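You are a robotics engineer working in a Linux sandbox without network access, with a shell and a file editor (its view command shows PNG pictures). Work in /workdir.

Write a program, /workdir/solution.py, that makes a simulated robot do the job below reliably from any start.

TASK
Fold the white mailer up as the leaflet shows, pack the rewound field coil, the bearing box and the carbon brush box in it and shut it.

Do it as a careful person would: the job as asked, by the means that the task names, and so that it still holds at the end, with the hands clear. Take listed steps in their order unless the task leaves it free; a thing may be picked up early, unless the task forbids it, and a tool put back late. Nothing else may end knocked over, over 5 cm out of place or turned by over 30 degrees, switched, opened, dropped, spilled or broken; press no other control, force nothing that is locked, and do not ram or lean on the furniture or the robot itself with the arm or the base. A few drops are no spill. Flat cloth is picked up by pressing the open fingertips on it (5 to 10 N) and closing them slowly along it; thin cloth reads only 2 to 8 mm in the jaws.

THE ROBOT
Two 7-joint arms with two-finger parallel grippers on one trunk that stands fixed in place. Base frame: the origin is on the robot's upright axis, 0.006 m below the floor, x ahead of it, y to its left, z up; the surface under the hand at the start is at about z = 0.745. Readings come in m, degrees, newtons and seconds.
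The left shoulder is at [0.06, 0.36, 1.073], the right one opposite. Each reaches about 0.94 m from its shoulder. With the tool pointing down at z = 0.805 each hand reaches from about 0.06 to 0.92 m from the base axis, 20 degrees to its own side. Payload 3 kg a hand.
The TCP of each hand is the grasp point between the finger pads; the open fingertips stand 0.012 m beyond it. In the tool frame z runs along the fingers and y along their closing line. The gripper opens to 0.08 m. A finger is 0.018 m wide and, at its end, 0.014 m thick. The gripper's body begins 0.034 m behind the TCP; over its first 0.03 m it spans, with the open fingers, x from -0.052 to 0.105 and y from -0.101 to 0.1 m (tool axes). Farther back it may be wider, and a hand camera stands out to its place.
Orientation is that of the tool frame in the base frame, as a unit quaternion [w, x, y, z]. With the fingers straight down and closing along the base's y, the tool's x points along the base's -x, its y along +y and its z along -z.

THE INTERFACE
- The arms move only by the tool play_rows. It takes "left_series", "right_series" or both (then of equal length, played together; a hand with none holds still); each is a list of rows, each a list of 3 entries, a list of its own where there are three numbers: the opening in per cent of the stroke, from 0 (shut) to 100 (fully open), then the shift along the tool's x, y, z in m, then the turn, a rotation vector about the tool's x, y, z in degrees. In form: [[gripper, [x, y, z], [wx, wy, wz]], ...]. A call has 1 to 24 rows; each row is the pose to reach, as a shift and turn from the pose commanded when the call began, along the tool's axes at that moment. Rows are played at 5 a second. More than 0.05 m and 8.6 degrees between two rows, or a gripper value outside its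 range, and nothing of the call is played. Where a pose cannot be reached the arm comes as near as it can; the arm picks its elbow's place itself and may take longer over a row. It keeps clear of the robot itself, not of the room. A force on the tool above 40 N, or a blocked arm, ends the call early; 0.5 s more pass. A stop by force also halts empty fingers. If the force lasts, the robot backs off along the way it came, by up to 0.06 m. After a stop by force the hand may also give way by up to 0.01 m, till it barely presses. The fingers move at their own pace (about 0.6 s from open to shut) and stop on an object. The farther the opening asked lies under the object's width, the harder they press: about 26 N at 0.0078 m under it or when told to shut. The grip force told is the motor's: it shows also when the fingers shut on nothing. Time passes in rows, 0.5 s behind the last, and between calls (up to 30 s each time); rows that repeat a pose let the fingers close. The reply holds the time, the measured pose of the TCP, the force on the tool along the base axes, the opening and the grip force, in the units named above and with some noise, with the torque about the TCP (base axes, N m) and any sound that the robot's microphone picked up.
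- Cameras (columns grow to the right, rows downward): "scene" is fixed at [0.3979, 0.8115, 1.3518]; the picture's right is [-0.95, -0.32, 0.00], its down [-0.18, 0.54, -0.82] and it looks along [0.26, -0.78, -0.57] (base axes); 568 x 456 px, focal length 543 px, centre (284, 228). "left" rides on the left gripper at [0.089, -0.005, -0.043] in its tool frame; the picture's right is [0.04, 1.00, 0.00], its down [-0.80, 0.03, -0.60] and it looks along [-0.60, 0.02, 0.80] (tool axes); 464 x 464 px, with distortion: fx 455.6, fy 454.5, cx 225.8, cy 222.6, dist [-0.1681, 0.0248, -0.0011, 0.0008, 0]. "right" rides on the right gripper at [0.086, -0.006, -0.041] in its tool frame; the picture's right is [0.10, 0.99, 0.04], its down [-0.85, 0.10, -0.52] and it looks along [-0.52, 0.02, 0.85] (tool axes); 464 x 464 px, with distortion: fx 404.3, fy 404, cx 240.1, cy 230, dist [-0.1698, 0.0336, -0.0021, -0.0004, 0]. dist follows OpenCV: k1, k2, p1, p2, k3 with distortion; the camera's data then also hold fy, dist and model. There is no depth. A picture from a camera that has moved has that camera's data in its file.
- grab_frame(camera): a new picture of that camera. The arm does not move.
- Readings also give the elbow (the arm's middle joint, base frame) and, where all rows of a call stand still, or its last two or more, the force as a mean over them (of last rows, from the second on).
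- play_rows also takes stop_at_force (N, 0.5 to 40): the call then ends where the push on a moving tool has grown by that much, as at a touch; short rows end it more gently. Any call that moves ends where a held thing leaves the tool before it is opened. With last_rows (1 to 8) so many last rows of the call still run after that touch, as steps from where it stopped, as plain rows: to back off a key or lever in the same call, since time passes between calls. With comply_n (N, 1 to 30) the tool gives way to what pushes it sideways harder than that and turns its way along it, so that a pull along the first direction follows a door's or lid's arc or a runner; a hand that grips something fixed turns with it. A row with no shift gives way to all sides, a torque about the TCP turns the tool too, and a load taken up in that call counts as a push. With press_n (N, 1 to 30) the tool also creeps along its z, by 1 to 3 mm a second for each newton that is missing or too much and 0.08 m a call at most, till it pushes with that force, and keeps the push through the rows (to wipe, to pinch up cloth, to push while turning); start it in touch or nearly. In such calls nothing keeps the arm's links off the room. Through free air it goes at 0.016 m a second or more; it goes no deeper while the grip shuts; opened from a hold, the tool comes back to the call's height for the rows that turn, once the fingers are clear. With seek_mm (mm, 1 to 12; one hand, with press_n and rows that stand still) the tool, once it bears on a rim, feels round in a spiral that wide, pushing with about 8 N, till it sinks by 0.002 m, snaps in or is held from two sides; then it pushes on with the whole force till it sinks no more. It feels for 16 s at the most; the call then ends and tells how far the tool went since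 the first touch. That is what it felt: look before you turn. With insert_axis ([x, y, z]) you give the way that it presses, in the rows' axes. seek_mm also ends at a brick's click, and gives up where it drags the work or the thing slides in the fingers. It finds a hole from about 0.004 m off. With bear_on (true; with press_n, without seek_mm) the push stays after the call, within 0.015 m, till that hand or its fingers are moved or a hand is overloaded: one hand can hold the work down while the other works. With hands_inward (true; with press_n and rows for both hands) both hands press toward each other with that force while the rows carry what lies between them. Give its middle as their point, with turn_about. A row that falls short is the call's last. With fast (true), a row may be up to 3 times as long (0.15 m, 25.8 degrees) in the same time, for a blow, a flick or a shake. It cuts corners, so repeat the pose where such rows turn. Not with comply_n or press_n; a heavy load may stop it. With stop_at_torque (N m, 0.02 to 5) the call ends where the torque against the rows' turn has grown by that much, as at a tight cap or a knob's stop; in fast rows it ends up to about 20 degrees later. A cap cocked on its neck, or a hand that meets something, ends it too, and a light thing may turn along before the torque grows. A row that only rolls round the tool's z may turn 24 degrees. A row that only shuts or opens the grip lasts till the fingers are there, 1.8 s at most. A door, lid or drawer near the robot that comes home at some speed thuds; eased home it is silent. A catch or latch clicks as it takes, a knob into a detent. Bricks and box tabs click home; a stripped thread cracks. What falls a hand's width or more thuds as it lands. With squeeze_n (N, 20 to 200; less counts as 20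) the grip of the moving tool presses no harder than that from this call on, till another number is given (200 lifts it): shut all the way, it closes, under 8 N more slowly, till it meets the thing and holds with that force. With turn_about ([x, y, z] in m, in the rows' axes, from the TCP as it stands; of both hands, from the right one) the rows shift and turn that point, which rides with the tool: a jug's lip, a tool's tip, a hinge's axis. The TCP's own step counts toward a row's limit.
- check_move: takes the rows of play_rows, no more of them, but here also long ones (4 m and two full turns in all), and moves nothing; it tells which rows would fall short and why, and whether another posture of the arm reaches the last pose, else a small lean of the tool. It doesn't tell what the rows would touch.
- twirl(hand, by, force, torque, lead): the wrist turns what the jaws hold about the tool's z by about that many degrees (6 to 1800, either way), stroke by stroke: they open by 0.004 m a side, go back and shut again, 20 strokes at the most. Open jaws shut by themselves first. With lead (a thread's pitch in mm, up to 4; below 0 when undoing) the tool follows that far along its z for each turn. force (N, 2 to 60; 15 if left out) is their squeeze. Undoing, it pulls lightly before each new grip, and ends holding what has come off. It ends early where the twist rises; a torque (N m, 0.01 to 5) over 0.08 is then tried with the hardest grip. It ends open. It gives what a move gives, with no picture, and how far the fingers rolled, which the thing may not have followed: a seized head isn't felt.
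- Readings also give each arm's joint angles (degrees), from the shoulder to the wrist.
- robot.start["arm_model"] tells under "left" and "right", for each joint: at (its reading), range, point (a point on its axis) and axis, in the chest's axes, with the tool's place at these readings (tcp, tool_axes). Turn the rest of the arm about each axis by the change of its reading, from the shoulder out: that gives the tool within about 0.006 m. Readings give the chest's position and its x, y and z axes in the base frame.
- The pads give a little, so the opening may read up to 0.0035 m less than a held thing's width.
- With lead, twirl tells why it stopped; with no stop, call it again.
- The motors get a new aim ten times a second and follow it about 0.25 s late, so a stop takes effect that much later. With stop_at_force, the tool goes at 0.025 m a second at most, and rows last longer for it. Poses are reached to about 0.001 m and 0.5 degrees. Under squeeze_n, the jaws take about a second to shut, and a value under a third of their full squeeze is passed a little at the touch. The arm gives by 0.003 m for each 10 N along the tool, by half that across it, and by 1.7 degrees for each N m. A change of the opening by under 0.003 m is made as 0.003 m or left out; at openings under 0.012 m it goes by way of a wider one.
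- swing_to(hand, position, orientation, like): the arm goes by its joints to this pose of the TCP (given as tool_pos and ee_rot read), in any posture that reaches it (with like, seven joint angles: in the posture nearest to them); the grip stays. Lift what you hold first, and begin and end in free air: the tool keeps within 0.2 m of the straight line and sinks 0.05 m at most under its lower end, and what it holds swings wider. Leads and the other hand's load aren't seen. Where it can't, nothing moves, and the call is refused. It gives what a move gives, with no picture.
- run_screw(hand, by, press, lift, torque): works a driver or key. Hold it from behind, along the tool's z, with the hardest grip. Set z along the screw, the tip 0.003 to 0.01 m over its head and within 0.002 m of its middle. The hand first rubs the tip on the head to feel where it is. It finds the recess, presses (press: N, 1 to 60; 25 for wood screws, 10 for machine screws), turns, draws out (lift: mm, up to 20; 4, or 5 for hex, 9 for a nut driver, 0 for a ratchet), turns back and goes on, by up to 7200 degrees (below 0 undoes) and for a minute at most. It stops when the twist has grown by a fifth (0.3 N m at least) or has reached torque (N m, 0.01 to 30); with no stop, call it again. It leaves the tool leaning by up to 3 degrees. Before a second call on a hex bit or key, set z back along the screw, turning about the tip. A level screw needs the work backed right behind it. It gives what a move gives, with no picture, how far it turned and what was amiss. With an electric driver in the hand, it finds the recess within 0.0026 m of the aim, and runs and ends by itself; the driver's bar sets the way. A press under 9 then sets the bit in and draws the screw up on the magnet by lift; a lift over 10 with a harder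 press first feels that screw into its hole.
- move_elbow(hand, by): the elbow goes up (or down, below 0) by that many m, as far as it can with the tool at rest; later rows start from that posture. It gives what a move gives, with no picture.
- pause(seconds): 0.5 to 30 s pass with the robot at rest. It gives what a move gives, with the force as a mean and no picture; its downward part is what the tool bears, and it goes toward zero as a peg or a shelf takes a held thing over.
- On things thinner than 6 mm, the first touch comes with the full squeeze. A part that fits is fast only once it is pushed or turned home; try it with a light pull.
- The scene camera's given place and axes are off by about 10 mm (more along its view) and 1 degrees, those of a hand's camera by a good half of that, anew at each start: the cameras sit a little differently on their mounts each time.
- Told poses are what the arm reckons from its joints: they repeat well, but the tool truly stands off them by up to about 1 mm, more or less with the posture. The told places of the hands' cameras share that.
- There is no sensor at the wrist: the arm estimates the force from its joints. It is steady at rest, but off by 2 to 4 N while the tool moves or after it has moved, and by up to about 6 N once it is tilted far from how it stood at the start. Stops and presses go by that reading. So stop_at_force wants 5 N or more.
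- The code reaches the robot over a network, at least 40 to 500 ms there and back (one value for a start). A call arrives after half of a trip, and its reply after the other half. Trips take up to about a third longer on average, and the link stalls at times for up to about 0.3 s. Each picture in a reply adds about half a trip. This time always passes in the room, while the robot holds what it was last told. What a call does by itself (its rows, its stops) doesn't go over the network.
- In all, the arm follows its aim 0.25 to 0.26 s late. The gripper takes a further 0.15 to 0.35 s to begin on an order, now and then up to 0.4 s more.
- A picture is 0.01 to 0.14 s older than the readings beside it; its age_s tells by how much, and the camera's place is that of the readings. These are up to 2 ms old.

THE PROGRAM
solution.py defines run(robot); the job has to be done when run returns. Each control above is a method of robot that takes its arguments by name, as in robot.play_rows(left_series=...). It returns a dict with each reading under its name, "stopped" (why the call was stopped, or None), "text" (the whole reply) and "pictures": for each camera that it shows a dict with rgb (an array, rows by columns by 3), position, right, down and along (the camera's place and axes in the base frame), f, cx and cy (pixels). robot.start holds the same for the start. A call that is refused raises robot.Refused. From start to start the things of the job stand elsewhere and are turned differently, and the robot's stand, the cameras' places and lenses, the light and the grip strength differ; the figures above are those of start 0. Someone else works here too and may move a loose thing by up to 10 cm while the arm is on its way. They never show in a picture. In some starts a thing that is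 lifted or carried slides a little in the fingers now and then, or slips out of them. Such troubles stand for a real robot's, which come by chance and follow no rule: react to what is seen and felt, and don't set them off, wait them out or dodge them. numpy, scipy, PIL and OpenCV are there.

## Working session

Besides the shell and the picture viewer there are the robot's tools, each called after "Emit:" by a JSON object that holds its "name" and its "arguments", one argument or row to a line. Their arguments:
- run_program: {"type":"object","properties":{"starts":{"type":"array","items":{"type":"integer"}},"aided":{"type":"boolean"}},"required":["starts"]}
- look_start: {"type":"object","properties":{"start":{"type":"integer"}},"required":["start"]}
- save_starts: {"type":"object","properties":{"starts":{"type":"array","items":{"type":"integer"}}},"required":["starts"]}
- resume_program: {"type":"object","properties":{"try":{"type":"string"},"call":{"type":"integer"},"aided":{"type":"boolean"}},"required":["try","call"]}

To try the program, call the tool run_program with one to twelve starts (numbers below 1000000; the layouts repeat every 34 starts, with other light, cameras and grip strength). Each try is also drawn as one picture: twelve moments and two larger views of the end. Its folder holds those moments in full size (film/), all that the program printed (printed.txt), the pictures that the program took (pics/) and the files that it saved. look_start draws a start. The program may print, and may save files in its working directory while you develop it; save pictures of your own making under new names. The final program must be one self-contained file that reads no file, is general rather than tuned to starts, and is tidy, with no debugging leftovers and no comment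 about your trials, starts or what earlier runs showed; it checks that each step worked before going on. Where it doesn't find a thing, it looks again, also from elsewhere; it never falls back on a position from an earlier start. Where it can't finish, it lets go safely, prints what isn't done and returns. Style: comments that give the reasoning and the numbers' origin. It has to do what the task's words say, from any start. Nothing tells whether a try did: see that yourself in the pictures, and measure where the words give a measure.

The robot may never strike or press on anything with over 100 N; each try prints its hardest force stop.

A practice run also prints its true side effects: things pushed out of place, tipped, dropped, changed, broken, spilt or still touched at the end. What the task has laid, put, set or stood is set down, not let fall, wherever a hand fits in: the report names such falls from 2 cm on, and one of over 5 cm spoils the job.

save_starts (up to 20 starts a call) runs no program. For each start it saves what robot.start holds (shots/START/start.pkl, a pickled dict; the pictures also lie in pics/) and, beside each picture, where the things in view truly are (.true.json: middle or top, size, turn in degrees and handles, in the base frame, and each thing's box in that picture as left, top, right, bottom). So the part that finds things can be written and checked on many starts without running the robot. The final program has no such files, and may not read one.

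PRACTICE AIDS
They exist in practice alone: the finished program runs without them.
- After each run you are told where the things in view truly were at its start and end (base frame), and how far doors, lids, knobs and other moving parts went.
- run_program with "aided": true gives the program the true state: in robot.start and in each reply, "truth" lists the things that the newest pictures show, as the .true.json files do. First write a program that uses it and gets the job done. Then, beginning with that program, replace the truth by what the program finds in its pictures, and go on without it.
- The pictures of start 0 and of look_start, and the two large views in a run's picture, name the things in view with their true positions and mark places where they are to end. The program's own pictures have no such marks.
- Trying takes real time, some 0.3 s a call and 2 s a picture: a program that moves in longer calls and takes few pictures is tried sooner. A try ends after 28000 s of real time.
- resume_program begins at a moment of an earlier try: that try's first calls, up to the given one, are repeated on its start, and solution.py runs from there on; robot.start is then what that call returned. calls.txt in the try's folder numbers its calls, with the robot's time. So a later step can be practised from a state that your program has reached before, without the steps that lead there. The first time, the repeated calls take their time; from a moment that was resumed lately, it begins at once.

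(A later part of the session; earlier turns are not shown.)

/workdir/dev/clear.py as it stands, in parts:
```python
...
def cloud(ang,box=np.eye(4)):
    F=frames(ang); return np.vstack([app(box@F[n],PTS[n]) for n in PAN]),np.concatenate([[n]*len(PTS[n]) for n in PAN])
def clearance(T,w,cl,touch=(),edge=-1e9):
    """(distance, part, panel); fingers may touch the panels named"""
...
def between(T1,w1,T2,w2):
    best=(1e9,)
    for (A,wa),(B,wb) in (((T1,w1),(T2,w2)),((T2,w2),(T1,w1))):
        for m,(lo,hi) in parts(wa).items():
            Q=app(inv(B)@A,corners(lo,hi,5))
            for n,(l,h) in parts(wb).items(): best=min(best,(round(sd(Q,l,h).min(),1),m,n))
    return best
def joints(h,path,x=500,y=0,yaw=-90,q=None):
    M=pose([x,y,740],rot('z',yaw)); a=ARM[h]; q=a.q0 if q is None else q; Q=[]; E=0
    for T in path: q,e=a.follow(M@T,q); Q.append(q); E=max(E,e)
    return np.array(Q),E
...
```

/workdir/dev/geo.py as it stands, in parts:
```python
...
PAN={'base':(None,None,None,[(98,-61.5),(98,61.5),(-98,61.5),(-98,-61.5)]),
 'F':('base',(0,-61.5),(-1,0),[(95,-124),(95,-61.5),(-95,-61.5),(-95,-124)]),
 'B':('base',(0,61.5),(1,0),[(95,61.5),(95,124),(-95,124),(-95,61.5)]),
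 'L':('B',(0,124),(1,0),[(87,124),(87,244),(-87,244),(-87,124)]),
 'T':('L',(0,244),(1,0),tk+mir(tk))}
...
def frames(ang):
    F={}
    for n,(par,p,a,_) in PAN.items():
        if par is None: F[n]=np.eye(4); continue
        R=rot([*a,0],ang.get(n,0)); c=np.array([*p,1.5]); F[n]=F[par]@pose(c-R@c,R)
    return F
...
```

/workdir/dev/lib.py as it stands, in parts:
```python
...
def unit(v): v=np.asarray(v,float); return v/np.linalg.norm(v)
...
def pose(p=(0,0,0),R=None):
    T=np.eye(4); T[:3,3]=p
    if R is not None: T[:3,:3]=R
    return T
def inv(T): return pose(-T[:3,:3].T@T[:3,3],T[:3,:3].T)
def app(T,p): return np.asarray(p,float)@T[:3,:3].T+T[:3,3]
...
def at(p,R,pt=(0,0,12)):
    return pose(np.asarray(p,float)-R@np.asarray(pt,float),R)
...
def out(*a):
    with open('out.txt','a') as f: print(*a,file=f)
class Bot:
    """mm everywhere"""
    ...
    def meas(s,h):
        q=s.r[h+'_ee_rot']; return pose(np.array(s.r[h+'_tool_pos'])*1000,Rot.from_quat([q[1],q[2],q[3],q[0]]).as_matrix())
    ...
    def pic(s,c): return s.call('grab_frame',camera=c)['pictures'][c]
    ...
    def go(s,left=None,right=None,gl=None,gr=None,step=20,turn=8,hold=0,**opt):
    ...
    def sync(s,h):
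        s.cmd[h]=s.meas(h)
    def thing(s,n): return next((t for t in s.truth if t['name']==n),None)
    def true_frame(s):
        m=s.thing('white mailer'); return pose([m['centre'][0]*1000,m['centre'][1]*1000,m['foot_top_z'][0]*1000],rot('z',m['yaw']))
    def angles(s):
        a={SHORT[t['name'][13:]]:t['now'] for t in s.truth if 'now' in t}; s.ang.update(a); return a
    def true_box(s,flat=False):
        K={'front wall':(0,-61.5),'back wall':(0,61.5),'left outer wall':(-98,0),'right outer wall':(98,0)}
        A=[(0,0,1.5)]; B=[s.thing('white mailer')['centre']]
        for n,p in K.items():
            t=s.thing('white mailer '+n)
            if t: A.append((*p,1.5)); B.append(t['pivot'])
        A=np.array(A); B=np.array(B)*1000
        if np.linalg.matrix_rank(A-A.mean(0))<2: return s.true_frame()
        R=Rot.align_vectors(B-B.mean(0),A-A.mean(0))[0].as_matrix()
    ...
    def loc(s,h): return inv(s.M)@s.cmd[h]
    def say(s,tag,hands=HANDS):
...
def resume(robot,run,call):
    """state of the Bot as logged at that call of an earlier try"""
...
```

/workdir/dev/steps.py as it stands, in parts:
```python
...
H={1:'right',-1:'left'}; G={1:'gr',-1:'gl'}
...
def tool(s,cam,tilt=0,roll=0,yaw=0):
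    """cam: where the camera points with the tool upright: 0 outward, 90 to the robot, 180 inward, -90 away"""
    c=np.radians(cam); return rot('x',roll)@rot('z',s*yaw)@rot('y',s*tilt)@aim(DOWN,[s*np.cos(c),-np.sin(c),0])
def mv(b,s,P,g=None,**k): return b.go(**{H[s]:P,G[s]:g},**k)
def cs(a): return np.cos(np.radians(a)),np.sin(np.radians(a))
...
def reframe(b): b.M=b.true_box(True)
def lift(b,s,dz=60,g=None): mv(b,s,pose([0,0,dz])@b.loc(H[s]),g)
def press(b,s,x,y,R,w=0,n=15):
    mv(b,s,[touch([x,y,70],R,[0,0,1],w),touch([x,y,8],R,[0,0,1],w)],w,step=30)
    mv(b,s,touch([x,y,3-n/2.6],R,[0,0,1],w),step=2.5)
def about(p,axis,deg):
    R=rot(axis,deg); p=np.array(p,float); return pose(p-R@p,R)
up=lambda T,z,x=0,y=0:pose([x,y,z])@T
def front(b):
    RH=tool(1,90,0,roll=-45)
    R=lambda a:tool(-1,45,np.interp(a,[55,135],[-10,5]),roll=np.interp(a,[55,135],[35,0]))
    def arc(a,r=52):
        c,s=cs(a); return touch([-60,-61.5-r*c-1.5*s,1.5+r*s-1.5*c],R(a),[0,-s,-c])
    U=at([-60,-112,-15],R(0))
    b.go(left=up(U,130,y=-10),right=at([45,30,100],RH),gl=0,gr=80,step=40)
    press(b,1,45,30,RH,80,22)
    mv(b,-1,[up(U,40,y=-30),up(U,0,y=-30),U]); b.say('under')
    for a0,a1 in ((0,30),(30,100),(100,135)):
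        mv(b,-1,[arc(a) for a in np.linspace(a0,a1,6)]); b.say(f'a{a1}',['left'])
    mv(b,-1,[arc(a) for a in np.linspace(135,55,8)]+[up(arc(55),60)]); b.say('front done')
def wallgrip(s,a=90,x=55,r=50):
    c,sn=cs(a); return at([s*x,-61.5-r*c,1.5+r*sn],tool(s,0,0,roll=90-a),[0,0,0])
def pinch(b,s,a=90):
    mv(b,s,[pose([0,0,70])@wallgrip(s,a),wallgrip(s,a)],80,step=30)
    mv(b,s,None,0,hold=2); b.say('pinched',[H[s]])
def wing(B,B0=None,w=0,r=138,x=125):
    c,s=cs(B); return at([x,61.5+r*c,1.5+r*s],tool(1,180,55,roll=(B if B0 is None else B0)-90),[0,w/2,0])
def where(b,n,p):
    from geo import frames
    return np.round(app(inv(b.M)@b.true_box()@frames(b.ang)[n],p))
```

```bash
cd /workdir; python3 - <<'E'
s=open('dev/steps.py').read()
a=s.index('def front(b)'); b=s.index('def wallgrip')
s=s[:a]+'''def nose(p,R,n,w=0):
    """pose whose fingertips' foremost corner along -n lies at p"""
    n=unit(n); C=np.array([[x,y,12] for x in (-9,9) for y in (-14-w/2,14+w/2)]); d=C@R.T@n; k=np.exp(-(d-d.min())/1.5); c=k@C/k.sum()
    return at(np.array(p,float)+n*((R@c)@n-d.min()),R,c)
def front(b):
    RH=tool(1,90,0,roll=-45)
    R=lambda a:tool(-1,np.interp(a,[30,100],[55,80]),np.interp(a,[55,135],[-8,5]),roll=np.interp(a,[55,135],[35,0]))
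    def arc(a,r=50):
        c,s=cs(a); return nose([-60,-61.5-r*c-1.5*s,1.5+r*s-1.5*c],R(a),[0,-s,-c])
    U=up(arc(0),-28)
    b.go(left=up(U,130,y=-10),right=at([45,25,100],RH),gl=0,gr=80,step=40)
    press(b,1,45,25,RH,80,22); b.say('held')
    mv(b,-1,[up(U,50,y=-25),up(U,0,y=-25),U]); b.say('under')
    for a0,a1 in ((0,30),(30,100),(100,139)):
        mv(b,-1,[arc(a) for a in np.linspace(a0,a1,6)],step=10); b.say(f'a{a1}',['left'])
    mv(b,-1,[arc(a) for a in np.linspace(139,55,8)]+[up(arc(55),60)]); b.say('front done')
'''+s[b:]+'''
def back(b):
    mv(b,1,[up(b.loc('right'),60),up(wing(20,48,80),80,x=90)])
    pinch(b,-1); W=wallgrip(-1)
    mv(b,-1,up(about([0,0,0],'y',-17)@W,65),step=10); b.say('lifted',['left'])
    mv(b,1,[up(wing(20,48,80),0,x=60),wing(20,48,80)]); b.say('under')
    b.go(left=[up(W,-1)],right=[wing(48,48,80)],step=10); b.say('lowered')
    b.go(right=[wing(48,48,w) for w in (60,40,20,8,3,3)],gr=[60,40,20,8,0,0],hold=2); b.say('pinched')
    mv(b,1,[wing(a) for a in np.linspace(48,90,8)]); b.say('90')
    mv(b,1,wing(90,r=135),step=2); b.say('strut')
    mv(b,-1,None,80); mv(b,-1,[up(W,60),up(W,80,x=-150)]); b.say('free')
    for a0,a1 in ((90,115),(115,135)):
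        mv(b,1,[wing(a,r=135) for a in np.linspace(a0,a1,5)]); b.say(f'a{a1}',['right'])
    mv(b,1,[wing(a,r=136) for a in np.linspace(135,72,10)]); b.say('back',['right'])
    mv(b,1,None,60); mv(b,1,b.loc('right')@pose([0,0,-60])); b.say('released',['right'])
'''
open('dev/steps.py','w').write(s)
E
cat > solution.py <<'E'
import sys; sys.path.insert(0,'/workdir/dev')
from steps import *
def run(robot):
    b=Bot(robot); b.M=b.true_frame(); b.M[2,3]+=.4; reframe(b)
    R=tool(-1,90,15)
    press(b,-1,0,40,R,0,8)
    mv(b,-1,pose([0,-85,0])@b.loc('left'),step=5); b.say('dragged',['left']); lift(b,-1); reframe(b)
    front(b); reframe(b)
    back(b); b.pic('scene')
E
```

```text
(no output)
```

Emit:
{"name": "run_program", "arguments": {
  "starts": [3],
  "aided": true
}}

```text
start 3: the program ran to its end; ended at 61 s after 29 calls; force stops 0; side effects: none; picture: runs/021_start3/film.png
truly, at the start (base frame, m): white mailer middle [0.573, 0.029, 0.738], turned -86.0 degrees; rewound field coil middle [0.665, 0.396, 0.746], turned -65.0 degrees; white mailer inside top [0.577, 0.029, 0.739], turned -86.0 degrees; bearing box middle [0.654, -0.335, 0.745], turned 16.0 degrees; carbon brush box middle [0.542, -0.275, 0.745], turned -79.0 degrees; white mailer left inner wall middle [0.56, 0.228, 0.738], turned to 0.0 degrees (shut 90.0, open 0.0); white mailer left wall top middle [0.562, 0.193, 0.738], turned to 0.0 degrees (shut 90.0, open 0.0); white mailer left outer wall middle [0.565, 0.159, 0.738], turned to 0.0 degrees (shut 90.0, open 0.0); white mailer left front ear middle [0.474, 0.145, 0.738], turned to -0.0 degrees (shut 90.0, open 0.0); white mailer left back ear middle [0.657, 0.157, 0.738], turned to 0.0 degrees (shut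 90.0, open 0.0); white mailer right inner wall middle [0.587, -0.17, 0.738], turned to 0.0 degrees (shut 90.0, open 0.0); white mailer right wall top middle [0.585, -0.136, 0.738], turned to 0.0 degrees (shut 90.0, open 0.0); white mailer right outer wall middle [0.582, -0.101, 0.738], turned to 0.0 degrees (shut 90.0, open 0.0); white mailer right front ear middle [0.49, -0.099, 0.738], turned to -0.0 degrees (shut 90.0, open 0.0); white mailer right back ear middle [0.673, -0.087, 0.738], turned to 0.0 degrees (shut 90.0, open 0.0); white mailer left lid wing middle [0.751, 0.152, 0.738], turned to 0.0 degrees (shut 90.0, open 0.0)
truly, at the end (base frame, m): white mailer middle [0.496, 0.023, 0.738], turned -91.0 degrees; rewound field coil middle [0.665, 0.396, 0.746], turned -65.0 degrees; white mailer inside top [0.5, 0.023, 0.739], turned -91.0 degrees; bearing box middle [0.654, -0.335, 0.745], turned 16.0 degrees; carbon brush box middle [0.542, -0.275, 0.745], turned -79.0 degrees; white mailer right lid wing middle [0.629, -0.089, 0.838], turned to 0.8 degrees (shut 90.0, open 0.0); white mailer left front ear middle [0.424, 0.147, 0.765], turned to -0.3 degrees (shut 90.0, open 0.0); white mailer left inner wall middle [0.499, 0.222, 0.74], turned to 1.1 degrees (shut 90.0, open 0.0); white mailer left wall top middle [0.498, 0.188, 0.738], turned to 1.0 degrees (shut 90.0, open 0.0); white mailer right back ear middle [0.575, -0.1, 0.761], turned to 0.0 degrees (shut 90.0, open 0.0); white mailer left outer wall middle [0.498, 0.153, 0.738], turned to 0.2 degrees (shut 90.0, open 0.0); white mailer tuck flap middle [0.677, 0.02, 0.911], turned to 0.0 degrees (shut 90.0, open 0.0); white mailer lid middle [0.63, 0.021, 0.837], turned to 7.8 degrees (shut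 90.0, open 0.0); white mailer left back ear middle [0.578, 0.144, 0.761], turned to 1.1 degrees (shut 90.0, open 0.0); white mailer right wall top middle [0.493, -0.142, 0.738], turned to 0.1 degrees (shut 90.0, open 0.0); white mailer right outer wall middle [0.494, -0.107, 0.738], turned to 0.2 degrees (shut 90.0, open 0.0)
truly, parts that move: white mailer left inner wall turns from 90 (shut) to 0 (open) degrees: 0 at the start, 0 to 3.8 on the way, 1.1 at the end; white mailer left wall top turns from 90 (shut) to 0 (open) degrees: 0 at the start, 0 to 4.4 on the way, 1 at the end; white mailer left outer wall turns from 90 (shut) to 0 (open) degrees: 0 at the start, -0.1 to 2.2 on the way, 0.2 at the end; white mailer left front ear turns from 90 (shut) to 0 (open) degrees: -0 at the start, -0.4 to 0.2 on the way, -0.3 at the end; white mailer left back ear turns from 90 (shut) to 0 (open) degrees: 0 at the start, 0 to 1.1 on the way, 1.1 at the end; white mailer right inner wall turns from 90 (shut) to 0 (open) degrees: 0 at the start, 0 to 0.1 on the way, 0.1 at the end; white mailer right wall top turns from 90 (shut) to 0 (open) degrees: 0 at the start, 0 to 0.1 on the way, 0.1 at the end; white mailer right outer wall turns from 90 (shut) to 0 (open) degrees: 0 at the start, 0 to 1 on the way, 0.2 at the end
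```

```bash
cd /workdir; ./last | cut -c1-220; ./show
```

```text
/workdir/runs/021_start3/
3 dragged L[0,-43,7 e3.8 F-2,3,6 g0.0/18] box 2,-69,0/0,0,1 
7 held L[-54,-134,93 e1.1 F2,-2,0 g0.0/18] R[45,25,10 e8.7 F5,-11,24 g79.9/0] box 0,0,0/0,0,0 
8 under L[-54,-124,-37 e1.0 F-1,0,0 g0.0/18] R[45,25,10 e8.7 F5,-11,24 g79.9/0] box 0,0,0/0,0,0 
9 a30 L[-54,-118,16 e0.6 F-1,-3,-5 g0.0/18] box -1,1,2/-1,0,0 F=29
10 a100 L[-49,-66,48 e1.1 F2,-5,-3 g0.0/18] box -2,3,0/0,0,-1 F=94
11 a139 L[-48,-36,39 e2.4 F0,-5,1 g0.0/19] box -2,3,0/0,0,-1 F=133
12 front done L[-51,-104,93 e1.2 F-1,0,-2 g0.0/19] R[44,27,10 e9.0 F2,-6,22 g79.9/0] box -2,3,0/0,0,-1 F=67
15 pinched L[-54,-61,42 e2.5 F-2,0,2 g2.9/26] box 0,0,0/0,0,0 F=90
16 lifted L[-64,-61,87 e0.5 F1,0,0 g2.9/26] box 1,0,58/-5,-17,-1 F=84 li=4 lo=2 lt=4
17 under L[-64,-61,87 e0.3 F1,0,1 g2.5/26] R[116,157,70 e0.7 F-1,0,-1 g79.9/0] box 2,0,58/-5,-17,-1 
18 lowered L[-55,-61,42 e3.5 F-4,0,8 g2.9/26] R[115,119,125 e0.5 F1,-1,-2 g79.9/0] box -1,-3,26/24,0,0 B=3 F=113 li=1 lt=1 rw=4
19 pinched L[-54,-60,42 e4.2 F-1,3,8 g2.9/26] R[114,146,99 e2.8 F-2,-5,-1 g2.9/25] box -1,1,20/18,0,1 B=9 F=107 L=18 rw=-0
20 90 L[-55,-61,42 e3.6 F-4,-2,7 g2.9/26] R[118,63,134 e3.2 F3,3,0 g2.9/26] box 1,-2,15/13,0,-1 B=69 F=103 L=9
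21 strut L[-55,-61,42 e3.6 F-3,-1,7 g2.9/26] R[118,63,131 e3.5 F3,4,1 g2.9/26] box 1,-1,14/12,0,-1 B=70
23 free L[-205,-61,120 e0.1 F0,0,0 g79.6/0] R[115,62,130 e0.4 F1,0,1 g2.9/26] box -4,-12,14/12,0,-2 B=62 L=16 lo=1 rw=-2
24 a115 R[116,7,117 e1.1 F0,-1,0 g2.9/26] box -1,-31,0/0,0,0 L=21 rw=-0
25 a135 R[116,-29,93 e0.8 F-2,-1,0 g2.9/26] box 0,-33,0/0,0,0 L=20
26 back R[115,101,124 e0.6 F0,-2,0 g2.9/26] box -2,1,14/12,0,0 B=52 L=8
28 released R[165,112,157 e0.6 F-2,1,-1 g59.8/0] box 0,-11,0/0,0,-5 
/workdir/runs/021_start3/ 1
```

```bash
cd /workdir; python3 - <<'E'
s=open('dev/steps.py').read()
s=s[:s.index('def back(b)')]+'''def lidgrip(B,base=0,L=0,w=0,dr=0):
    return about([0,-61.5,1.5],'x',base)@about([0,61.5,1.5],'x',B)@pose([0,dr,0])@about([0,124,1.5],'x',L)@wing(0,0,w)
def back(b):
    mv(b,1,[up(b.loc('right'),60),up(wing(20,48,80),80,x=90)])
    pinch(b,-1); W=wallgrip(-1)
    mv(b,-1,up(about([0,0,0],'y',-17)@W,65),step=10); b.say('lifted',['left'])
    mv(b,1,[up(wing(20,48,80),0,x=60),wing(20,48,80)]); b.say('under')
    b.go(left=[W],right=[lidgrip(4,23,0,80)],step=10); b.say('lowered')
    b.go(right=[lidgrip(4,23,0,w) for w in (70,55,40,25,10,3,3)],gr=[60,45,30,15,5,0,0],hold=2); b.say('pinched'); out(np.round(app(inv(b.true_box()@__import__('geo').frames(b.ang)['rw']),b.meas('right')[:3,3]),1))
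    mv(b,1,[lidgrip(a,np.interp(a,[4,50],[23,0])) for a in np.linspace(4,90,14)]); b.say('90')
    mv(b,1,lidgrip(90,dr=-4),step=2); b.say('strut')
    RH=tool(-1,0,20)
    mv(b,-1,None,50); mv(b,-1,[up(W,40),up(W,40,x=-150),at([-200,0,80],RH)],80); b.say('free')
    press(b,-1,-200,0,RH,80,18); b.say('held')
    for a0,a1 in ((90,115),(115,137)):
        mv(b,1,[lidgrip(a,dr=-2) for a in np.linspace(a0,a1,5)]); b.say(f'a{a1}',['right'])
    mv(b,1,[lidgrip(a,dr=-2) for a in np.linspace(135,68,10)]); b.say('back',['right'])
    mv(b,1,None,60); mv(b,1,b.loc('right')@pose([0,0,-60])); b.say('released',['right'])
'''
open('dev/steps.py','w').write(s)
E
cat > solution.py <<'E'
import sys; sys.path.insert(0,'/workdir/dev')
from steps import *
def run(robot):
    b=resume(robot,21,12); reframe(b)
    back(b); b.pic('scene')
E
```

```text
(no output)
```

Emit:
{"name": "resume_program", "arguments": {
  "try": "021_start3",
  "call": 12,
  "aided": true
}}

```text
start 3: the program ran to its end; ended at 66 s after 19 calls; force stops 0; side effects: mb box left inner is still touched; picture: runs/022_start3/film.png
truly, at the start (base frame, m): white mailer middle [0.573, 0.029, 0.738], turned -86.0 degrees; rewound field coil middle [0.665, 0.396, 0.746], turned -65.0 degrees; white mailer inside top [0.577, 0.029, 0.739], turned -86.0 degrees; bearing box middle [0.654, -0.335, 0.745], turned 16.0 degrees; carbon brush box middle [0.542, -0.275, 0.745], turned -79.0 degrees; white mailer left inner wall middle [0.56, 0.228, 0.738], turned to 0.0 degrees (shut 90.0, open 0.0); white mailer left wall top middle [0.562, 0.193, 0.738], turned to 0.0 degrees (shut 90.0, open 0.0); white mailer left outer wall middle [0.565, 0.159, 0.738], turned to 0.0 degrees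 (shut 90.0, open 0.0); white mailer left front ear middle [0.474, 0.145, 0.738], turned to -0.0 degrees (shut 90.0, open 0.0); white mailer left back ear middle [0.657, 0.157, 0.738], turned to 0.0 degrees (shut 90.0, open 0.0); white mailer right inner wall middle [0.587, -0.17, 0.738], turned to 0.0 degrees (shut 90.0, open 0.0); white mailer right wall top middle [0.585, -0.136, 0.738], turned to 0.0 degrees (shut 90.0, open 0.0); white mailer right outer wall middle [0.582, -0.101, 0.738], turned to 0.0 degrees (shut 90.0, open 0.0); white mailer right front ear middle [0.49, -0.099, 0.738], turned to -0.0 degrees (shut 90.0, open 0.0); white mailer right back ear middle [0.673, -0.087, 0.738], turned to 0.0 degrees (shut 90.0, open 0.0); white mailer left lid wing middle [0.751, 0.152, 0.738], turned to 0.0 degrees (shut 90.0, open 0.0)
truly, at the end (base frame, m): white mailer middle [0.505, 0.026, 0.738], turned -86.0 degrees; rewound field coil middle [0.665, 0.396, 0.746], turned -65.0 degrees; white mailer inside top [0.509, 0.026, 0.739], turned -86.0 degrees; white mailer left inner wall middle [0.491, 0.224, 0.738], turned to 0.2 degrees (shut 90.0, open 0.0); white mailer left wall top middle [0.493, 0.19, 0.738], turned to -0.1 degrees (shut 90.0, open 0.0); white mailer left outer wall middle [0.496, 0.155, 0.738], turned to -0.0 degrees (shut 90.0, open 0.0); white mailer right lid wing middle [0.633, -0.076, 0.847], turned to -0.6 degrees (shut 90.0, open 0.0); white mailer left front ear middle [0.423, 0.143, 0.766], turned to -0.4 degrees (shut 90.0, open 0.0); white mailer left back ear middle [0.572, 0.153, 0.765], turned to 0.9 degrees (shut 90.0, open 0.0); white mailer right back ear middle [0.589, -0.091, 0.764], turned to -0.5 degrees (shut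 90.0, open 0.0); white mailer left lid wing middle [0.617, 0.144, 0.847], turned to 1.3 degrees (shut 90.0, open 0.0); white mailer tuck flap middle [0.665, 0.037, 0.924], turned to 0.0 degrees (shut 90.0, open 0.0); white mailer lid middle [0.624, 0.034, 0.846], turned to 1.3 degrees (shut 90.0, open 0.0); white mailer right wall top middle [0.516, -0.139, 0.738], turned to -0.0 degrees (shut 90.0, open 0.0); white mailer right inner wall middle [0.518, -0.173, 0.738], turned to -0.0 degrees (shut 90.0, open 0.0); white mailer right outer wall middle [0.513, -0.104, 0.738], turned to 0.2 degrees (shut 90.0, open 0.0)
truly, parts that move: white mailer left inner wall turns from 90 (shut) to 0 (open) degrees: 0 at the start, 0 to 3.8 on the way, 0.2 at the end; white mailer left wall top turns from 90 (shut) to 0 (open) degrees: 0 at the start, -0.1 to 4.4 on the way, -0.1 at the end; white mailer left outer wall turns from 90 (shut) to 0 (open) degrees: 0 at the start, -1.4 to 2.2 on the way, -0 at the end; white mailer left front ear turns from 90 (shut) to 0 (open) degrees: -0 at the start, -0.4 to 0.2 on the way, -0.4 at the end; white mailer left back ear turns from 90 (shut) to 0 (open) degrees: 0 at the start, 0 to 0.9 on the way, 0.9 at the end; white mailer right inner wall turns from 90 (shut) to 0 (open) degrees: 0 at the start, 0 to 0 on the way, -0 at the end; white mailer right wall top turns from 90 (shut) to 0 (open) degrees: 0 at the start, 0 to 0 on the way, -0 at the end; white mailer right outer wall turns from 90 (shut) to 0 (open) degrees: 0 at the start, 0 to 0.8 on the way, 0.2 at the end
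```

```bash
cd /workdir; ./last | cut -c1-220; ./show s1.5
```

```text
/workdir/runs/022_start3/
15 pinched L[-54,-60,43 e3.3 F-2,0,3 g2.9/26] box 0,1,0/0,0,0 F=90
16 lifted L[-64,-61,87 e0.6 F0,-1,1 g2.9/26] box 1,0,58/-5,-17,-1 F=85 li=4 lo=2 lt=4
17 under L[-64,-62,87 e0.4 F1,-2,2 g2.9/26] R[115,156,71 e0.8 F0,0,-1 g79.9/0] box 1,0,57/-5,-17,-1 
18 lowered L[-54,-61,43 e3.3 F0,-1,8 g2.9/26] R[116,150,145 e0.8 F1,-3,-3 g79.9/0] box -1,-3,25/23,0,0 B=3 F=112 li=1 lt=1 rw=3
19 pinched L[-54,-61,43 e3.3 F0,-2,8 g2.9/26] R[116,168,110 e0.8 F1,1,-1 g2.9/26] box 0,-3,25/24,0,0 rw=0
[126.3 197.8   2.4]
20 90 L[-55,-62,42 e3.0 F-3,-4,9 g2.9/26] R[117,62,133 e1.5 F3,3,1 g2.9/26] box 0,-1,2/1,0,0 B=85 F=91 L=4 lo=1
21 strut L[-55,-62,42 e2.9 F-3,-4,8 g2.9/26] R[117,62,131 e2.8 F3,2,4 g2.9/26] box 0,-1,0/0,0,0 
23 free L[-200,0,81 e0.9 F0,0,0 g79.9/0] R[116,62,131 e2.1 F2,1,6 g2.9/26] box -2,-3,0/0,0,0 
25 held L[-199,0,6 e7.1 F-1,-5,20 g79.9/0] R[116,62,131 e2.0 F1,2,5 g2.9/26] box -2,-3,0/0,0,0 
26 a115 R[116,6,120 e2.1 F1,0,5 g2.9/26] box -2,-3,0/0,0,0 
27 a137 R[116,-35,91 e2.9 F1,-4,8 g2.9/26] box -2,-3,0/0,0,0 lo=-1
28 back R[116,109,121 e0.7 F1,-3,-1 g2.9/25] box -2,-2,1/0,0,0 B=66 L=2 lo=0
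30 released R[164,123,153 e0.4 F0,-1,0 g59.8/0] box -2,-2,0/0,0,0 
/workdir/runs/022_start3/ 1
```

```bash
cd /workdir; python3 - <<'E'
s=open('dev/lib.py').read()
s=s.replace("""if 'now' in t}; s.ang.update(a); return a""","""if 'now' in t}
        if s.thing('white mailer'):
            R=s.true_box()[:3,:3]
            for k,n,sg in (('F','front',-1),('B','back',1)):
                for side in ('left','right'):
                    t=s.thing(f'white mailer {side} {n} ear')
                    if t and k not in a:
                        v=R.T@t['axis']*(sg if side=='left' else -sg); a[k]=np.degrees(np.arctan2(v[2],sg*v[1]))
        s.ang.update(a); return a""")
open('dev/lib.py','w').write(s)
E
cat > tmp/t1.py <<'E'
import sys; sys.path.insert(0,'/workdir/dev')
from clear import *; from steps import *
np.set_printoptions(suppress=True,precision=0,linewidth=200,legacy='1.25')
FING=np.array([[x,y*(14 if z>-8 else 14+(-8-z)*.45),z] for x in (-9,0,9) for y in (-1,-.5,0,.5,1) for z in np.arange(12,-35,-2.)])
def place(ang,n,R,s,r):
    E=frames(ang)[n]; sg=1 if n[1]=='b' else -1
    T=at(app(E,[94.7+s,sg*(61.5+r),0]),R); Q=app(inv(E)@T,FING); poly=np.array(PAN[n][3],np.float32)
    k=[cv2.pointPolygonTest(poly,(float(q[0]),float(q[1])),False)>=0 for q in Q]; Q=Q[k]; i=Q[:,2].argmax()
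    return pose(-E[:3,2]*Q[i,2])@T,(round(Q[i,0]-94.7),round(abs(Q[i,1])-61.5))
if __name__=='__main__':
 for n in ('rbe','rfe'):
  for e in (0,30,60,90,115,140):
    ang={'F':68,'B':68,n:e}
    if n=='rbe': ang['rfe']=0
    else: ang['rbe']=70
    cl=cloud(ang); res=[]
    for cam in (90,120,150,180,210):
      for tilt in (10,25,40):
        for roll in (-30,-15,0,15):
            T,c=place(ang,n,tool(1,cam,tilt,roll),42,35); res.append((clearance(T,0,cl,[n]),cam,tilt,roll,c))
    res.sort(reverse=True); print(n,e,[(r[0][0],)+r[1:] for r in res[:6]])
E
time python3 tmp/t1.py
```

```text
rbe 0 [(18.0, 120, 40, -30, (48, 32)), (13.8, 150, 40, 0, (56, 44)), (12.9, 150, 40, -15, (52, 46)), (8.2, 180, 40, 15, (53, 46)), (7.0, 120, 40, -15, (56, 37)), (4.1, 120, 25, -30, (49, 34))]
rbe 30 [(23.1, 180, 40, 0, (44, 35)), (17.4, 180, 40, 15, (56, 41)), (12.8, 150, 40, -30, (50, 38)), (11.8, 150, 40, -15, (50, 33)), (10.3, 90, 25, 15, (49, 49)), (8.0, 210, 40, 15, (51, 48))]
rbe 60 [(29.1, 210, 40, 15, (47, 38)), (23.1, 210, 25, 15, (44, 35)), (18.1, 90, 25, 15, (45, 34)), (17.2, 120, 25, 15, (39, 40)), (16.2, 90, 10, 15, (53, 46)), (15.3, 180, 40, -15, (51, 39))]
rbe 90 [(27.1, 120, 25, 15, (47, 40)), (22.0, 120, 10, 15, (44, 37)), (16.3, 210, 40, 15, (54, 38)), (15.4, 90, 10, 15, (51, 32)), (14.0, 210, 40, 0, (53, 41)), (13.8, 90, 25, 15, (46, 40))]
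rbe 115 [(26.8, 120, 25, 15, (53, 40)), (22.9, 120, 10, 15, (51, 37)), (15.1, 90, 10, 0, (41, 41)), (14.8, 90, 10, 15, (43, 42)), (11.9, 120, 40, 15, (36, 48)), (11.1, 90, 25, 0, (42, 44))]
rbe 140 [(20.6, 120, 25, 15, (41, 46)), (18.3, 120, 10, 15, (41, 45)), (11.0, 90, 10, 15, (49, 42)), (9.8, 120, 40, 15, (41, 48)), (9.1, 90, 10, 0, (48, 41)), (9.0, 90, 40, 15, (49, 48))]
rfe 0 [(21.9, 210, 25, 15, (48, 48)), (21.3, 90, 10, 15, (31, 58)), (21.1, 90, 25, 15, (36, 54)), (21.1, 180, 10, 15, (37, 54)), (21.1, 120, 10, 15, (38, 54)), (21.0, 90, 25, 0, (38, 54))]
rfe 30 [(29.3, 210, 25, 15, (50, 33)), (28.7, 180, 25, 15, (42, 37)), (27.8, 90, 25, 15, (36, 40)), (27.7, 150, 25, 15, (35, 40)), (27.2, 180, 40, 0, (44, 35)), (27.1, 210, 25, 0, (56, 39))]
rfe 60 [(32.4, 150, 25, 15, (43, 40)), (32.4, 150, 25, 0, (43, 38)), (32.1, 150, 40, 0, (46, 41)), (31.9, 120, 25, 0, (36, 42)), (31.2, 120, 25, 15, (52, 36)), (30.9, 210, 40, 0, (55, 29))]
rfe 90 [(34.1, 120, 25, 0, (44, 42)), (34.0, 90, 25, 0, (53, 37)), (31.7, 120, 25, 15, (42, 42)), (30.5, 120, 10, 0, (42, 38)), (30.5, 90, 25, 15, (52, 40)), (30.3, 120, 25, -15, (46, 41))]
rfe 115 [(33.6, 90, 25, 0, (42, 44)), (31.3, 90, 10, 0, (41, 41)), (29.5, 120, 10, 0, (49, 38)), (29.1, 90, 25, 15, (40, 42)), (28.1, 210, 10, 0, (43, 40)), (28.0, 120, 25, 15, (48, 42))]
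rfe 140 [(28.6, 90, 10, 0, (48, 41)), (26.2, 90, 25, 0, (48, 44)), (25.9, 90, 10, -15, (49, 42)), (24.4, 90, 25, 15, (46, 42)), (24.4, 90, 10, 15, (47, 39)), (22.7, 180, 10, 0, (41, 42))]
real	0m4.203s
user	0m4.308s
sys	0m0.056s
```

```bash
cd /workdir; cat >> dev/steps.py <<'E'
from geo import frames
def mirror(T,s):
    S=np.diag([s,1,1,1.]); return S@T@np.diag([1,s,1,1.])
def earpose(s,end,e,wall,off=0):
    R=tool(1,np.interp(e,[30,60,140],[162,130,115]),np.interp(e,[20,60,140],[40,27,18]),np.interp(e,[30,70],[0,14]))
    E=frames({'F':wall,'B':wall,'rbe':e,'rfe':e})['rbe' if end>0 else 'rfe']; n=-E[:3,2]
    C=np.array([[x,y,z] for x in (-9,9) for y in (-14,14) for z in (0,-10)])@R.T
    return mirror(at(app(E,[94.7+38,end*(61.5+35),0])+n*(off-(C@n).min()),R),s)
def ears(b,s,top=140):
    for end in (1,-1):
        a=b.ang['B' if end>0 else 'F']; P=lambda e,off=0:earpose(s,end,e,a+3*np.sin(np.radians(e)),off)
        mv(b,s,[up(P(0,7),50,x=s*70),up(P(0,7),10,x=s*45),P(0,7)],0); b.say('at ear',[H[s]])
        for a0,a1 in ((0,60),(60,top)):
            mv(b,s,[P(e) for e in np.linspace(a0,a1,7)]); b.say(f'e{a1}',[H[s]])
        mv(b,s,[P(e) for e in np.linspace(top,60,6)]+[up(P(60),50,x=s*50)]); b.say('released',[H[s]])
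def chain(s,o,t,i,d,R,w=0,off=0):
    E=frames({'ro':o,'rt':t,'ri':i})['ri']; return mirror(nose(app(E,[168.3+d,0,-off]),R,-E[:3,2],w),s)
def pinch(b,s,a=75,x=50):
    W=wallgrip(s,a,x)
    mv(b,s,[up(W,70),W],60,step=30)
    mv(b,s,None,0,hold=2); b.sync(H[s]); b.say('pinched',[H[s]])
def prefold(b,s):
    W=b.loc(H[-s]); U=mirror(at([205,0,31],tool(1,180,65)),s)
    mv(b,s,[up(U,70,x=60),up(U,5,x=55)],0)
    mv(b,-s,up(about([0,0,0],'y',-10*s)@W,45),step=10); b.say('lifted',[H[-s]]); out(where(b,H[s][0]+'i',[s*228,0,0]))
    mv(b,s,U); mv(b,-s,W,step=10); b.say('lowered')
    K=np.array([(20,6,5,44,65),(45,12,10,38,60),(70,17,14,36,50),(92,25,20,35,40)])
    P=lambda o:chain(s,*[np.interp(o,K[:,0],K[:,j]) for j in range(4)],tool(1,180,np.interp(o,K[:,0],K[:,4])))
    for a0,a1 in ((20,50),(50,75),(75,92)):
        mv(b,s,[P(o) for o in np.linspace(a0,a1,6)]); b.say(f'o{a1}')
    mv(b,s,[P(o) for o in np.linspace(92,35,8)]+[up(P(35),20,x=s*70)]); b.say('released')
E
cat > tmp/t2.py <<'E'
import sys; sys.path.insert(0,'/workdir/dev')
from clear import *; from steps import *
np.set_printoptions(suppress=True,precision=0,linewidth=200,legacy='1.25')
for end,n in ((1,'rbe'),(-1,'rfe')):
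    print([clearance(earpose(1,end,e,68,7*(e==0)),0,cloud({'F':68,'B':68,'rbe':70,n:e}),[n]) for e in (0,15,30,45,60,90,115,140)])
    for x in (400,550):
        Q,E=joints('right',[at([200,100,200],tool(1,90,45)),at([200,100,200],tool(1,180,45))]+[earpose(1,end,e,68) for e in (0,30,60,90,140)],x); print(x,round(E,1),Q[2],Q[4],Q[-1])
for k in [(20,6,5,44,65),(45,12,10,38,60),(70,17,14,36,50),(92,25,20,35,40)]:
    for cam,dt in ((180,0),(135,-10),(90,-20)):
        print(k,cam,clearance(chain(1,*k[:4],tool(1,cam,k[4]+dt)),0,cloud({'F':68,'B':68,'rbe':90,'rfe':90,'ro':k[0],'rt':k[1],'ri':k[2]}),['ri']),between(chain(1,*k[:4],tool(1,cam,k[4]+dt)),0,wallgrip(-1,72,50),3))
E
python3 tmp/t2.py
```

```text
[(12.8, 'cam', 'rw'), (15.5, 'body', 'rw'), (5.6, 'body', 'rw'), (-21.1, 'body', 'rw'), (-2.6, 'body', 'rw'), (19.0, 'body', 'L'), (23.6, 'block', 'rw'), (20.2, 'block', 'rw')]
400 0.0 [ 21.  26.  -1. 135.  87.  37.  12.] [ 30.  19.   3. 142. 105.  17. -32.] [ 39.  23.   6. 135. 112.   1. -45.]
550 0.0 [ 14.  40.   0. 109.  67.  42.  30.] [ 19.  32.   5. 122.  71.  19.  -7.] [ 31.  33.   2. 122.  60.   8.  -4.]
[(16.2, 'tip-1', 'bench'), (22.7, 'body', 'rfe'), (25.5, 'body', 'rfe'), (28.1, 'tip-1', 'ro'), (31.2, 'body', 'rfe'), (30.0, 'tip-1', 'F'), (25.1, 'tip-1', 'F'), (17.3, 'root-1', 'F')]
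400 0.0 [ 29.  13.   4. 160. 116.  36.  -9.] [ 38.  12.   3. 153. 129.  17. -49.] [ 51.  18.  -1. 141. 144.   2. -71.]
550 0.0 [ 17.  23.   5. 140.  91.  35.   8.] [ 23.  23.   7. 136.  94.  16. -25.] [ 32.  27.   8. 131.  85.   2. -23.]
(20, 6, 5, 44, 65) 180 (15.5, 'block', 'bench') (214.6, 'block', 'tip-1')
(20, 6, 5, 44, 65) 135 (-9.4, 'body', 'bench') (205.3, 'block', 'cam')
(20, 6, 5, 44, 65) 90 (-1.2, 'body', 'bench') (183.8, 'body', 'block')
(45, 12, 10, 38, 60) 180 (27.9, 'body', 'ri') (172.2, 'block', 'tip-1')
(45, 12, 10, 38, 60) 135 (25.4, 'body', 'ri') (163.9, 'block', 'cam')
(45, 12, 10, 38, 60) 90 (23.7, 'body', 'ri') (142.2, 'body', 'wrist')
(70, 17, 14, 36, 50) 180 (13.8, 'body', 'rw') (120.1, 'cam', 'wrist')
(70, 17, 14, 36, 50) 135 (22.4, 'tip-1', 'rt') (102.7, 'cam', 'wrist')
(70, 17, 14, 36, 50) 90 (26.7, 'tip-1', 'rt') (87.7, 'body', 'wrist')
(92, 25, 20, 35, 40) 180 (5.2, 'body', 'rw') (57.9, 'body', 'cam')
(92, 25, 20, 35, 40) 135 (9.1, 'tip-1', 'rt') (39.2, 'cam', 'wrist')
(92, 25, 20, 35, 40) 90 (14.0, 'tip-1', 'rt') (32.1, 'body', 'body')
```

```bash
cd /workdir; cat > tmp/t3.py <<'E'
import sys; sys.path.insert(0,'/workdir/dev')
from clear import *; from steps import *
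from scipy.ndimage import maximum_filter
np.set_printoptions(suppress=True,precision=0,linewidth=200,legacy='1.25')
CAM=np.arange(80,261,10); TI=np.arange(10,56,7.5); RO=np.arange(-15,31,7.5); ES=np.arange(0,141,14)
S=np.zeros((len(ES),len(CAM),len(TI),len(RO)))
for a,e in enumerate(ES):
    ang={'F':68,'B':70,'rbe':e,'rfe':70}; X,N=cloud(ang); k=(X[:,0]>-60)&(X[:,2]>10); cl=(X[k][::2],N[k][::2])
    E=frames(ang)['rbe']; n=-E[:3,2]
    for i,j,l in np.ndindex(S.shape[1:]):
        R=tool(1,CAM[i],TI[j],RO[l]); C=np.array([[x,y,z] for x in (-9,9) for y in (-14,14) for z in (0,-10)])@R.T
        S[a,i,j,l]=clearance(at(app(E,[94.7+38,61.5+35,0])+n*(5*(e==0)-(C@n).min()),R),0,cl,['rbe'])[0]
V=S.copy()
for a in range(1,len(ES)): V[a]=np.minimum(S[a],maximum_filter(V[a-1],3))
print(V.reshape(len(ES),-1).max(1))
for last in (len(ES)-1,len(ES)-2):
  k=np.unravel_index(V[last].argmax(),V[last].shape)
  for a in range(last,-1,-1):
    print(ES[a],CAM[k[0]],TI[k[1]],RO[k[2]],S[a][k],end=' | ')
    m=np.full(V[a].shape,-99.); sl=tuple(slice(max(0,x-1),x+2) for x in k); m[sl]=(V[a-1]+.01*S[a-1])[sl]; k=np.unravel_index(m.argmax(),m.shape)
  print()
m=S.min(0); 
for f in np.argsort(-m.ravel())[:5]:
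    k=np.unravel_index(f,m.shape); print(CAM[k[0]],TI[k[1]],RO[k[2]],S[:,k[0],k[1],k[2]])
E
time python3 tmp/t3.py
```

```text
[17. 17. 17. 17. 17. 17. 16. 16. 16. 14. 11.]
140 230 55.0 22.5 11.3 | 126 230 55.0 22.5 14.6 | 112 230 47.5 22.5 14.3 | 98 220 40.0 15.0 15.6 | 84 210 47.5 7.5 21.3 | 70 200 55.0 7.5 28.0 | 56 190 55.0 7.5 28.3 | 42 180 55.0 0.0 27.8 | 28 170 47.5 0.0 22.9 | 14 160 47.5 0.0 21.6 | 0 150 47.5 -7.5 16.3 | 
126 230 55.0 22.5 14.6 | 112 230 47.5 22.5 14.3 | 98 220 40.0 15.0 15.6 | 84 210 47.5 7.5 21.3 | 70 200 55.0 7.5 28.0 | 56 190 55.0 7.5 28.3 | 42 180 55.0 0.0 27.8 | 28 170 47.5 0.0 22.9 | 14 160 47.5 0.0 21.6 | 0 150 47.5 -7.5 16.3 | 
80 32.5 30.0 [-2.  3.  7. 11. 14. 17. 19. 20. 13.  4. -3.]
260 40.0 30.0 [-2.  3.  7.  2.  2.  2.  2.  3.  2. -3. -2.]
80 32.5 15.0 [-2. 10.  6.  6. 13. 18. 20. 19. 14.  5. -3.]
80 32.5 22.5 [ 4.  6.  6. 15. 22. 26. 27. 22. 12.  3. -3.]
230 55.0 22.5 [ 1. -3. -0.  2.  6. 14. 18. 12. 11. 15. 11.]
real	0m14.595s
user	0m14.744s
sys	0m0.044s
```

```bash
cd /workdir; python3 - <<'E'
s=open('dev/steps.py').read()
s=s.replace("R=tool(1,np.interp(e,[30,60,140],[162,130,115]),np.interp(e,[20,60,140],[40,27,18]),np.interp(e,[30,70],[0,14]))","R=tool(1,np.interp(e,[0,112],[152,230]),50,np.interp(e,[0,40,112],[-5,0,21])) if end>0 else tool(1,np.interp(e,[0,112],[160,130]),np.interp(e,[60,140],[40,25]),-5)")
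s=s.replace("tool(1,180,np.interp(o,K[:,0],K[:,4])))","tool(1,np.interp(o,[35,80],[180,130]),np.interp(o,K[:,0],K[:,4])))")
open('dev/steps.py','w').write(s)
E
python3 tmp/t2.py | head -6
cat > solution.py <<'E'
import sys; sys.path.insert(0,'/workdir/dev')
from steps import *
def run(robot):
    b=resume(robot,22,30); reframe(b); b.angles(); b.say('start')
    ears(b,1)
    RH=tool(1,180,40)
    b.go(left=[up(b.loc('left'),80),at([-220,0,120],tool(-1,90,30)),at([-220,60,120],tool(-1,150,50))],right=at([200,0,80],RH),gl=0,gr=80)
    press(b,1,200,0,RH,80,18); reframe(b)
    ears(b,-1); b.pic('scene')
    b.go(left=[at([-200,-60,150],tool(-1,90,20)),up(wallgrip(-1,75),70)],right=up(b.loc('right'),80)); reframe(b)
    pinch(b,-1,75,40)
    prefold(b,1); b.pic('scene')
E
```

```text
[(8.3, 'body', 'ri'), (20.2, 'tip-1', 'ro'), (24.5, 'tip-1', 'ro'), (25.9, 'body', 'rw'), (25.5, 'body', 'rw'), (24.2, 'body', 'rw'), (19.6, 'body', 'rw'), (9.2, 'body', 'rw')]
400 0.0 [ 17.  29.  -2. 133.  86.  50.   2.] [ 19.  22.   0. 143. 101.  46.  26.] [ 22.  22.   6. 143. 125.  42.  37.]
550 0.0 [  9.  43.   2. 106.  70.  53.  18.] [ 11.  35.   3. 119.  83.  46.  42.] [ 13.  35.   8. 120. 104.  37.  53.]
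[(16.8, 'tip-1', 'bench'), (21.7, 'body', 'rfe'), (24.6, 'body', 'rfe'), (28.0, 'tip-1', 'ro'), (30.9, 'tip-1', 'ro'), (27.0, 'tip-1', 'F'), (22.8, 'tip-1', 'F'), (15.7, 'tip-1', 'F')]
400 0.0 [ 28.  14.   4. 159. 108.  37.  -2.] [ 27.  13.   2. 156.  99.  36. -10.] [ 37.  15.   8. 149.  86.  19.   2.]
550 0.0 [ 17.  24.   4. 139.  83.  37.  15.] [ 16.  25.   3. 134.  77.  39.   5.] [ 29.  26.   2. 130.  59.  27.  18.]
```

Emit:
{"name": "resume_program", "arguments": {
  "try": "022_start3",
  "call": 30,
  "aided": true
}}

```text
start 3: the program ran to its end; ended at 138 s after 33 calls; force stops 0; side effects: mb box front is still touched; picture: runs/023_start3/film.png
truly, at the start (base frame, m): white mailer middle [0.573, 0.029, 0.738], turned -86.0 degrees; rewound field coil middle [0.665, 0.396, 0.746], turned -65.0 degrees; white mailer inside top [0.577, 0.029, 0.739], turned -86.0 degrees; bearing box middle [0.654, -0.335, 0.745], turned 16.0 degrees; carbon brush box middle [0.542, -0.275, 0.745], turned -79.0 degrees; white mailer left inner wall middle [0.56, 0.228, 0.738], turned to 0.0 degrees (shut 90.0, open 0.0); white mailer left wall top middle [0.562, 0.193, 0.738], turned to 0.0 degrees (shut 90.0, open 0.0); white mailer left outer wall middle [0.565, 0.159, 0.738], turned to 0.0 degrees (shut 90.0, open 0.0); white mailer left front ear middle [0.474, 0.145, 0.738], turned to -0.0 degrees (shut 90.0, open 0.0); white mailer left back ear middle [0.657, 0.157, 0.738], turned to 0.0 degrees (shut 90.0, open 0.0); white mailer right inner wall middle [0.587, -0.17, 0.738], turned to 0.0 degrees (shut 90.0, open 0.0); white mailer right wall top middle [0.585, -0.136, 0.738], turned to 0.0 degrees (shut 90.0, open 0.0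); white mailer right outer wall middle [0.582, -0.101, 0.738], turned to 0.0 degrees (shut 90.0, open 0.0); white mailer right front ear middle [0.49, -0.099, 0.738], turned to -0.0 degrees (shut 90.0, open 0.0); white mailer right back ear middle [0.673, -0.087, 0.738], turned to 0.0 degrees (shut 90.0, open 0.0); white mailer left lid wing middle [0.751, 0.152, 0.738], turned to 0.0 degrees (shut 90.0, open 0.0)
truly, at the end (base frame, m): white mailer middle [0.506, 0.027, 0.738], turned -86.0 degrees; rewound field coil middle [0.665, 0.396, 0.746], turned -65.0 degrees; white mailer inside top [0.51, 0.027, 0.739], turned -86.0 degrees; bearing box middle [0.654, -0.335, 0.745], turned 16.0 degrees; carbon brush box middle [0.54, -0.217, 0.745], turned -87.0 degrees; white mailer front wall middle [0.436, 0.021, 0.768], turned to 74.9 degrees (shut 90.0, open 0.0); white mailer left front ear middle [0.453, 0.128, 0.774], turned to 68.6 degrees (shut 90.0, open 0.0); white mailer right inner wall middle [0.518, -0.139, 0.812], turned to 1.4 degrees (shut 90.0, open 0.0); white mailer left outer wall middle [0.496, 0.156, 0.738], turned to 0.7 degrees (shut 90.0, open 0.0); white mailer right wall top middle [0.516, -0.118, 0.785], turned to 5.8 degrees (shut 90.0, open 0.0); white mailer right front ear middle [0.469, -0.08, 0.774], turned to 72.2 degrees (shut 90.0, open 0.0); white mailer left back ear middle [0.558, 0.134, 0.778], turned to 71.7 degrees (shut 90.0, open 0.0); white mailer left wall top middle [0.494, 0.191, 0.739], turned to 1.2 degrees (shut 90.0, open 0.0); white mailer right outer wall middle [0.514, -0.094, 0.76], turned to 45.1 degrees (shut 90.0, open 0.0); white mailer back wall middle [0.586, 0.032, 0.763], turned to 51.9 degrees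 (shut 90.0, open 0.0); white mailer right back ear middle [0.573, -0.074, 0.777], turned to 68.4 degrees (shut 90.0, open 0.0)
truly, parts that move: white mailer left inner wall turns from 90 (shut) to 0 (open) degrees: 0 at the start, 0 to 3.8 on the way, 1.3 at the end; white mailer left wall top turns from 90 (shut) to 0 (open) degrees: 0 at the start, -0.1 to 4.4 on the way, 1.2 at the end; white mailer left outer wall turns from 90 (shut) to 0 (open) degrees: 0 at the start, -1.4 to 5.8 on the way, 0.7 at the end; white mailer left front ear turns from 90 (shut) to 0 (open) degrees: -0 at the start, -0.4 to 134.9 on the way, 68.6 at the end; white mailer left back ear turns from 90 (shut) to 0 (open) degrees: 0 at the start, 0 to 137.6 on the way, 71.7 at the end; white mailer right inner wall turns from 90 (shut) to 0 (open) degrees: 0 at the start, 0 to 13.3 on the way, 1.4 at the end; white mailer right wall top turns from 90 (shut) to 0 (open) degrees: 0 at the start, 0 to 5.8 on the way, 5.8 at the end; white mailer right outer wall turns from 90 (shut) to 0 (open) degrees: 0 at the start, -0.2 to 96.9 on the way, 45.1 at the end
```

```bash
cd /workdir; ./last | cut -c1-220; ./show s1.5
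```

```text
/workdir/runs/023_start3/
30 start L[-198,1,6 e7.2 F-1,-5,20 g79.9/0] R[166,126,153 e0.4 F0,-1,0 g59.8/0] box 0,0,0/0,0,0 B=61 F=67
31 at ear R[133,101,19 e0.6 F0,-1,0 g0.0/20] box 0,0,0/0,0,0 
32 e60 R[128,54,44 e0.7 F2,0,0 g0.0/19] box 0,0,7/0,-3,0 B=68 lo=2
33 e140 R[72,48,47 e0.9 F2,-1,1 g0.0/19] box 0,0,0/0,0,0 B=58 lo=0
34 released R[178,54,95 e1.3 F0,1,0 g0.0/20] box 0,0,0/0,0,0 
35 at ear R[133,-99,24 e0.7 F1,-1,2 g0.0/19] box 0,0,0/0,0,0 rfe=8
36 e60 R[128,-51,43 e0.6 F2,-2,0 g0.0/20] box 0,1,3/0,-1,0 F=81 lo=2 rfe=48
37 e140 R[72,-44,47 e1.2 F0,0,2 g0.0/20] box 0,1,0/0,0,0 F=60 lo=0 rfe=133
38 released R[178,-51,93 e0.8 F-1,-2,0 g0.0/19] box 0,1,0/0,0,0 rfe=68
43 at ear L[-133,103,17 e0.6 F-1,1,-1 g0.0/20] box 0,0,0/0,0,0 
44 e60 L[-127,57,45 e0.7 F-2,1,1 g0.0/20] box 0,0,7/0,4,0 B=66 lbe=48 ro=3
45 e140 L[-72,52,48 e1.2 F-3,-1,0 g0.0/20] box 0,0,5/0,3,0 B=54 lbe=138
46 released L[-177,57,95 e0.8 F0,-2,-1 g0.0/21] box 0,0,0/0,0,0 B=52 lbe=72 ro=-0
47 at ear L[-134,-103,19 e1.6 F-4,-2,2 g0.0/20] box 1,1,0/0,0,0 F=62 lfe=6
48 e60 L[-129,-58,44 e1.1 F-4,-2,1 g0.0/20] box 1,1,4/0,2,0 F=75 lfe=42 ro=2
49 e140 L[-72,-51,48 e0.4 F-1,3,1 g0.0/21] box 1,1,0/0,0,0 F=56 lfe=135 ro=0
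50 released L[-179,-58,94 e1.2 F0,-1,0 g0.0/20] box 1,1,0/0,0,0 lfe=69
54 pinched L[-40,-71,40 e0.0 F-2,0,1 g2.9/26] box -1,0,0/0,0,0 F=75
56 lifted L[-47,-72,76 e1.4 F-1,-2,-1 g2.9/26] box 0,-1,33/-10,-10,-1 F=65 li=2 lo=6
[225.  -2.  72.]
58 lowered L[-40,-72,40 e0.4 F0,-2,3 g2.9/26] R[206,0,31 e0.8 F1,0,-1 g0.0/20] box -1,0,1/0,0,0 F=75 lo=1 ri=6 ro=15
59 o50 L[-40,-72,40 e0.5 F-1,-2,4 g2.9/26] R[161,-11,82 e1.1 F1,0,-1 g0.0/20] box 0,-1,0/0,0,0 rfe=77 ro=54
60 o75 L[-40,-72,40 e0.3 F-1,-2,3 g2.9/26] R[115,-4,92 e0.5 F1,1,0 g0.0/20] box -1,0,0/0,0,0 rfe=87 ro=83
61 o92 L[-41,-71,40 e0.8 F-4,-3,4 g2.9/26] R[73,-2,94 e1.0 F4,0,0 g0.0/21] box -2,1,1/0,0,1 rfe=120 ri=13 ro=97
62 released L[-40,-72,39 e0.2 F-2,-1,2 g2.9/26] R[255,-1,87 e1.2 F-1,-1,-1 g0.0/21] box -1,0,0/0,0,0 rfe=72 ri=1 ro=45
/workdir/runs/023_start3/ 2
```

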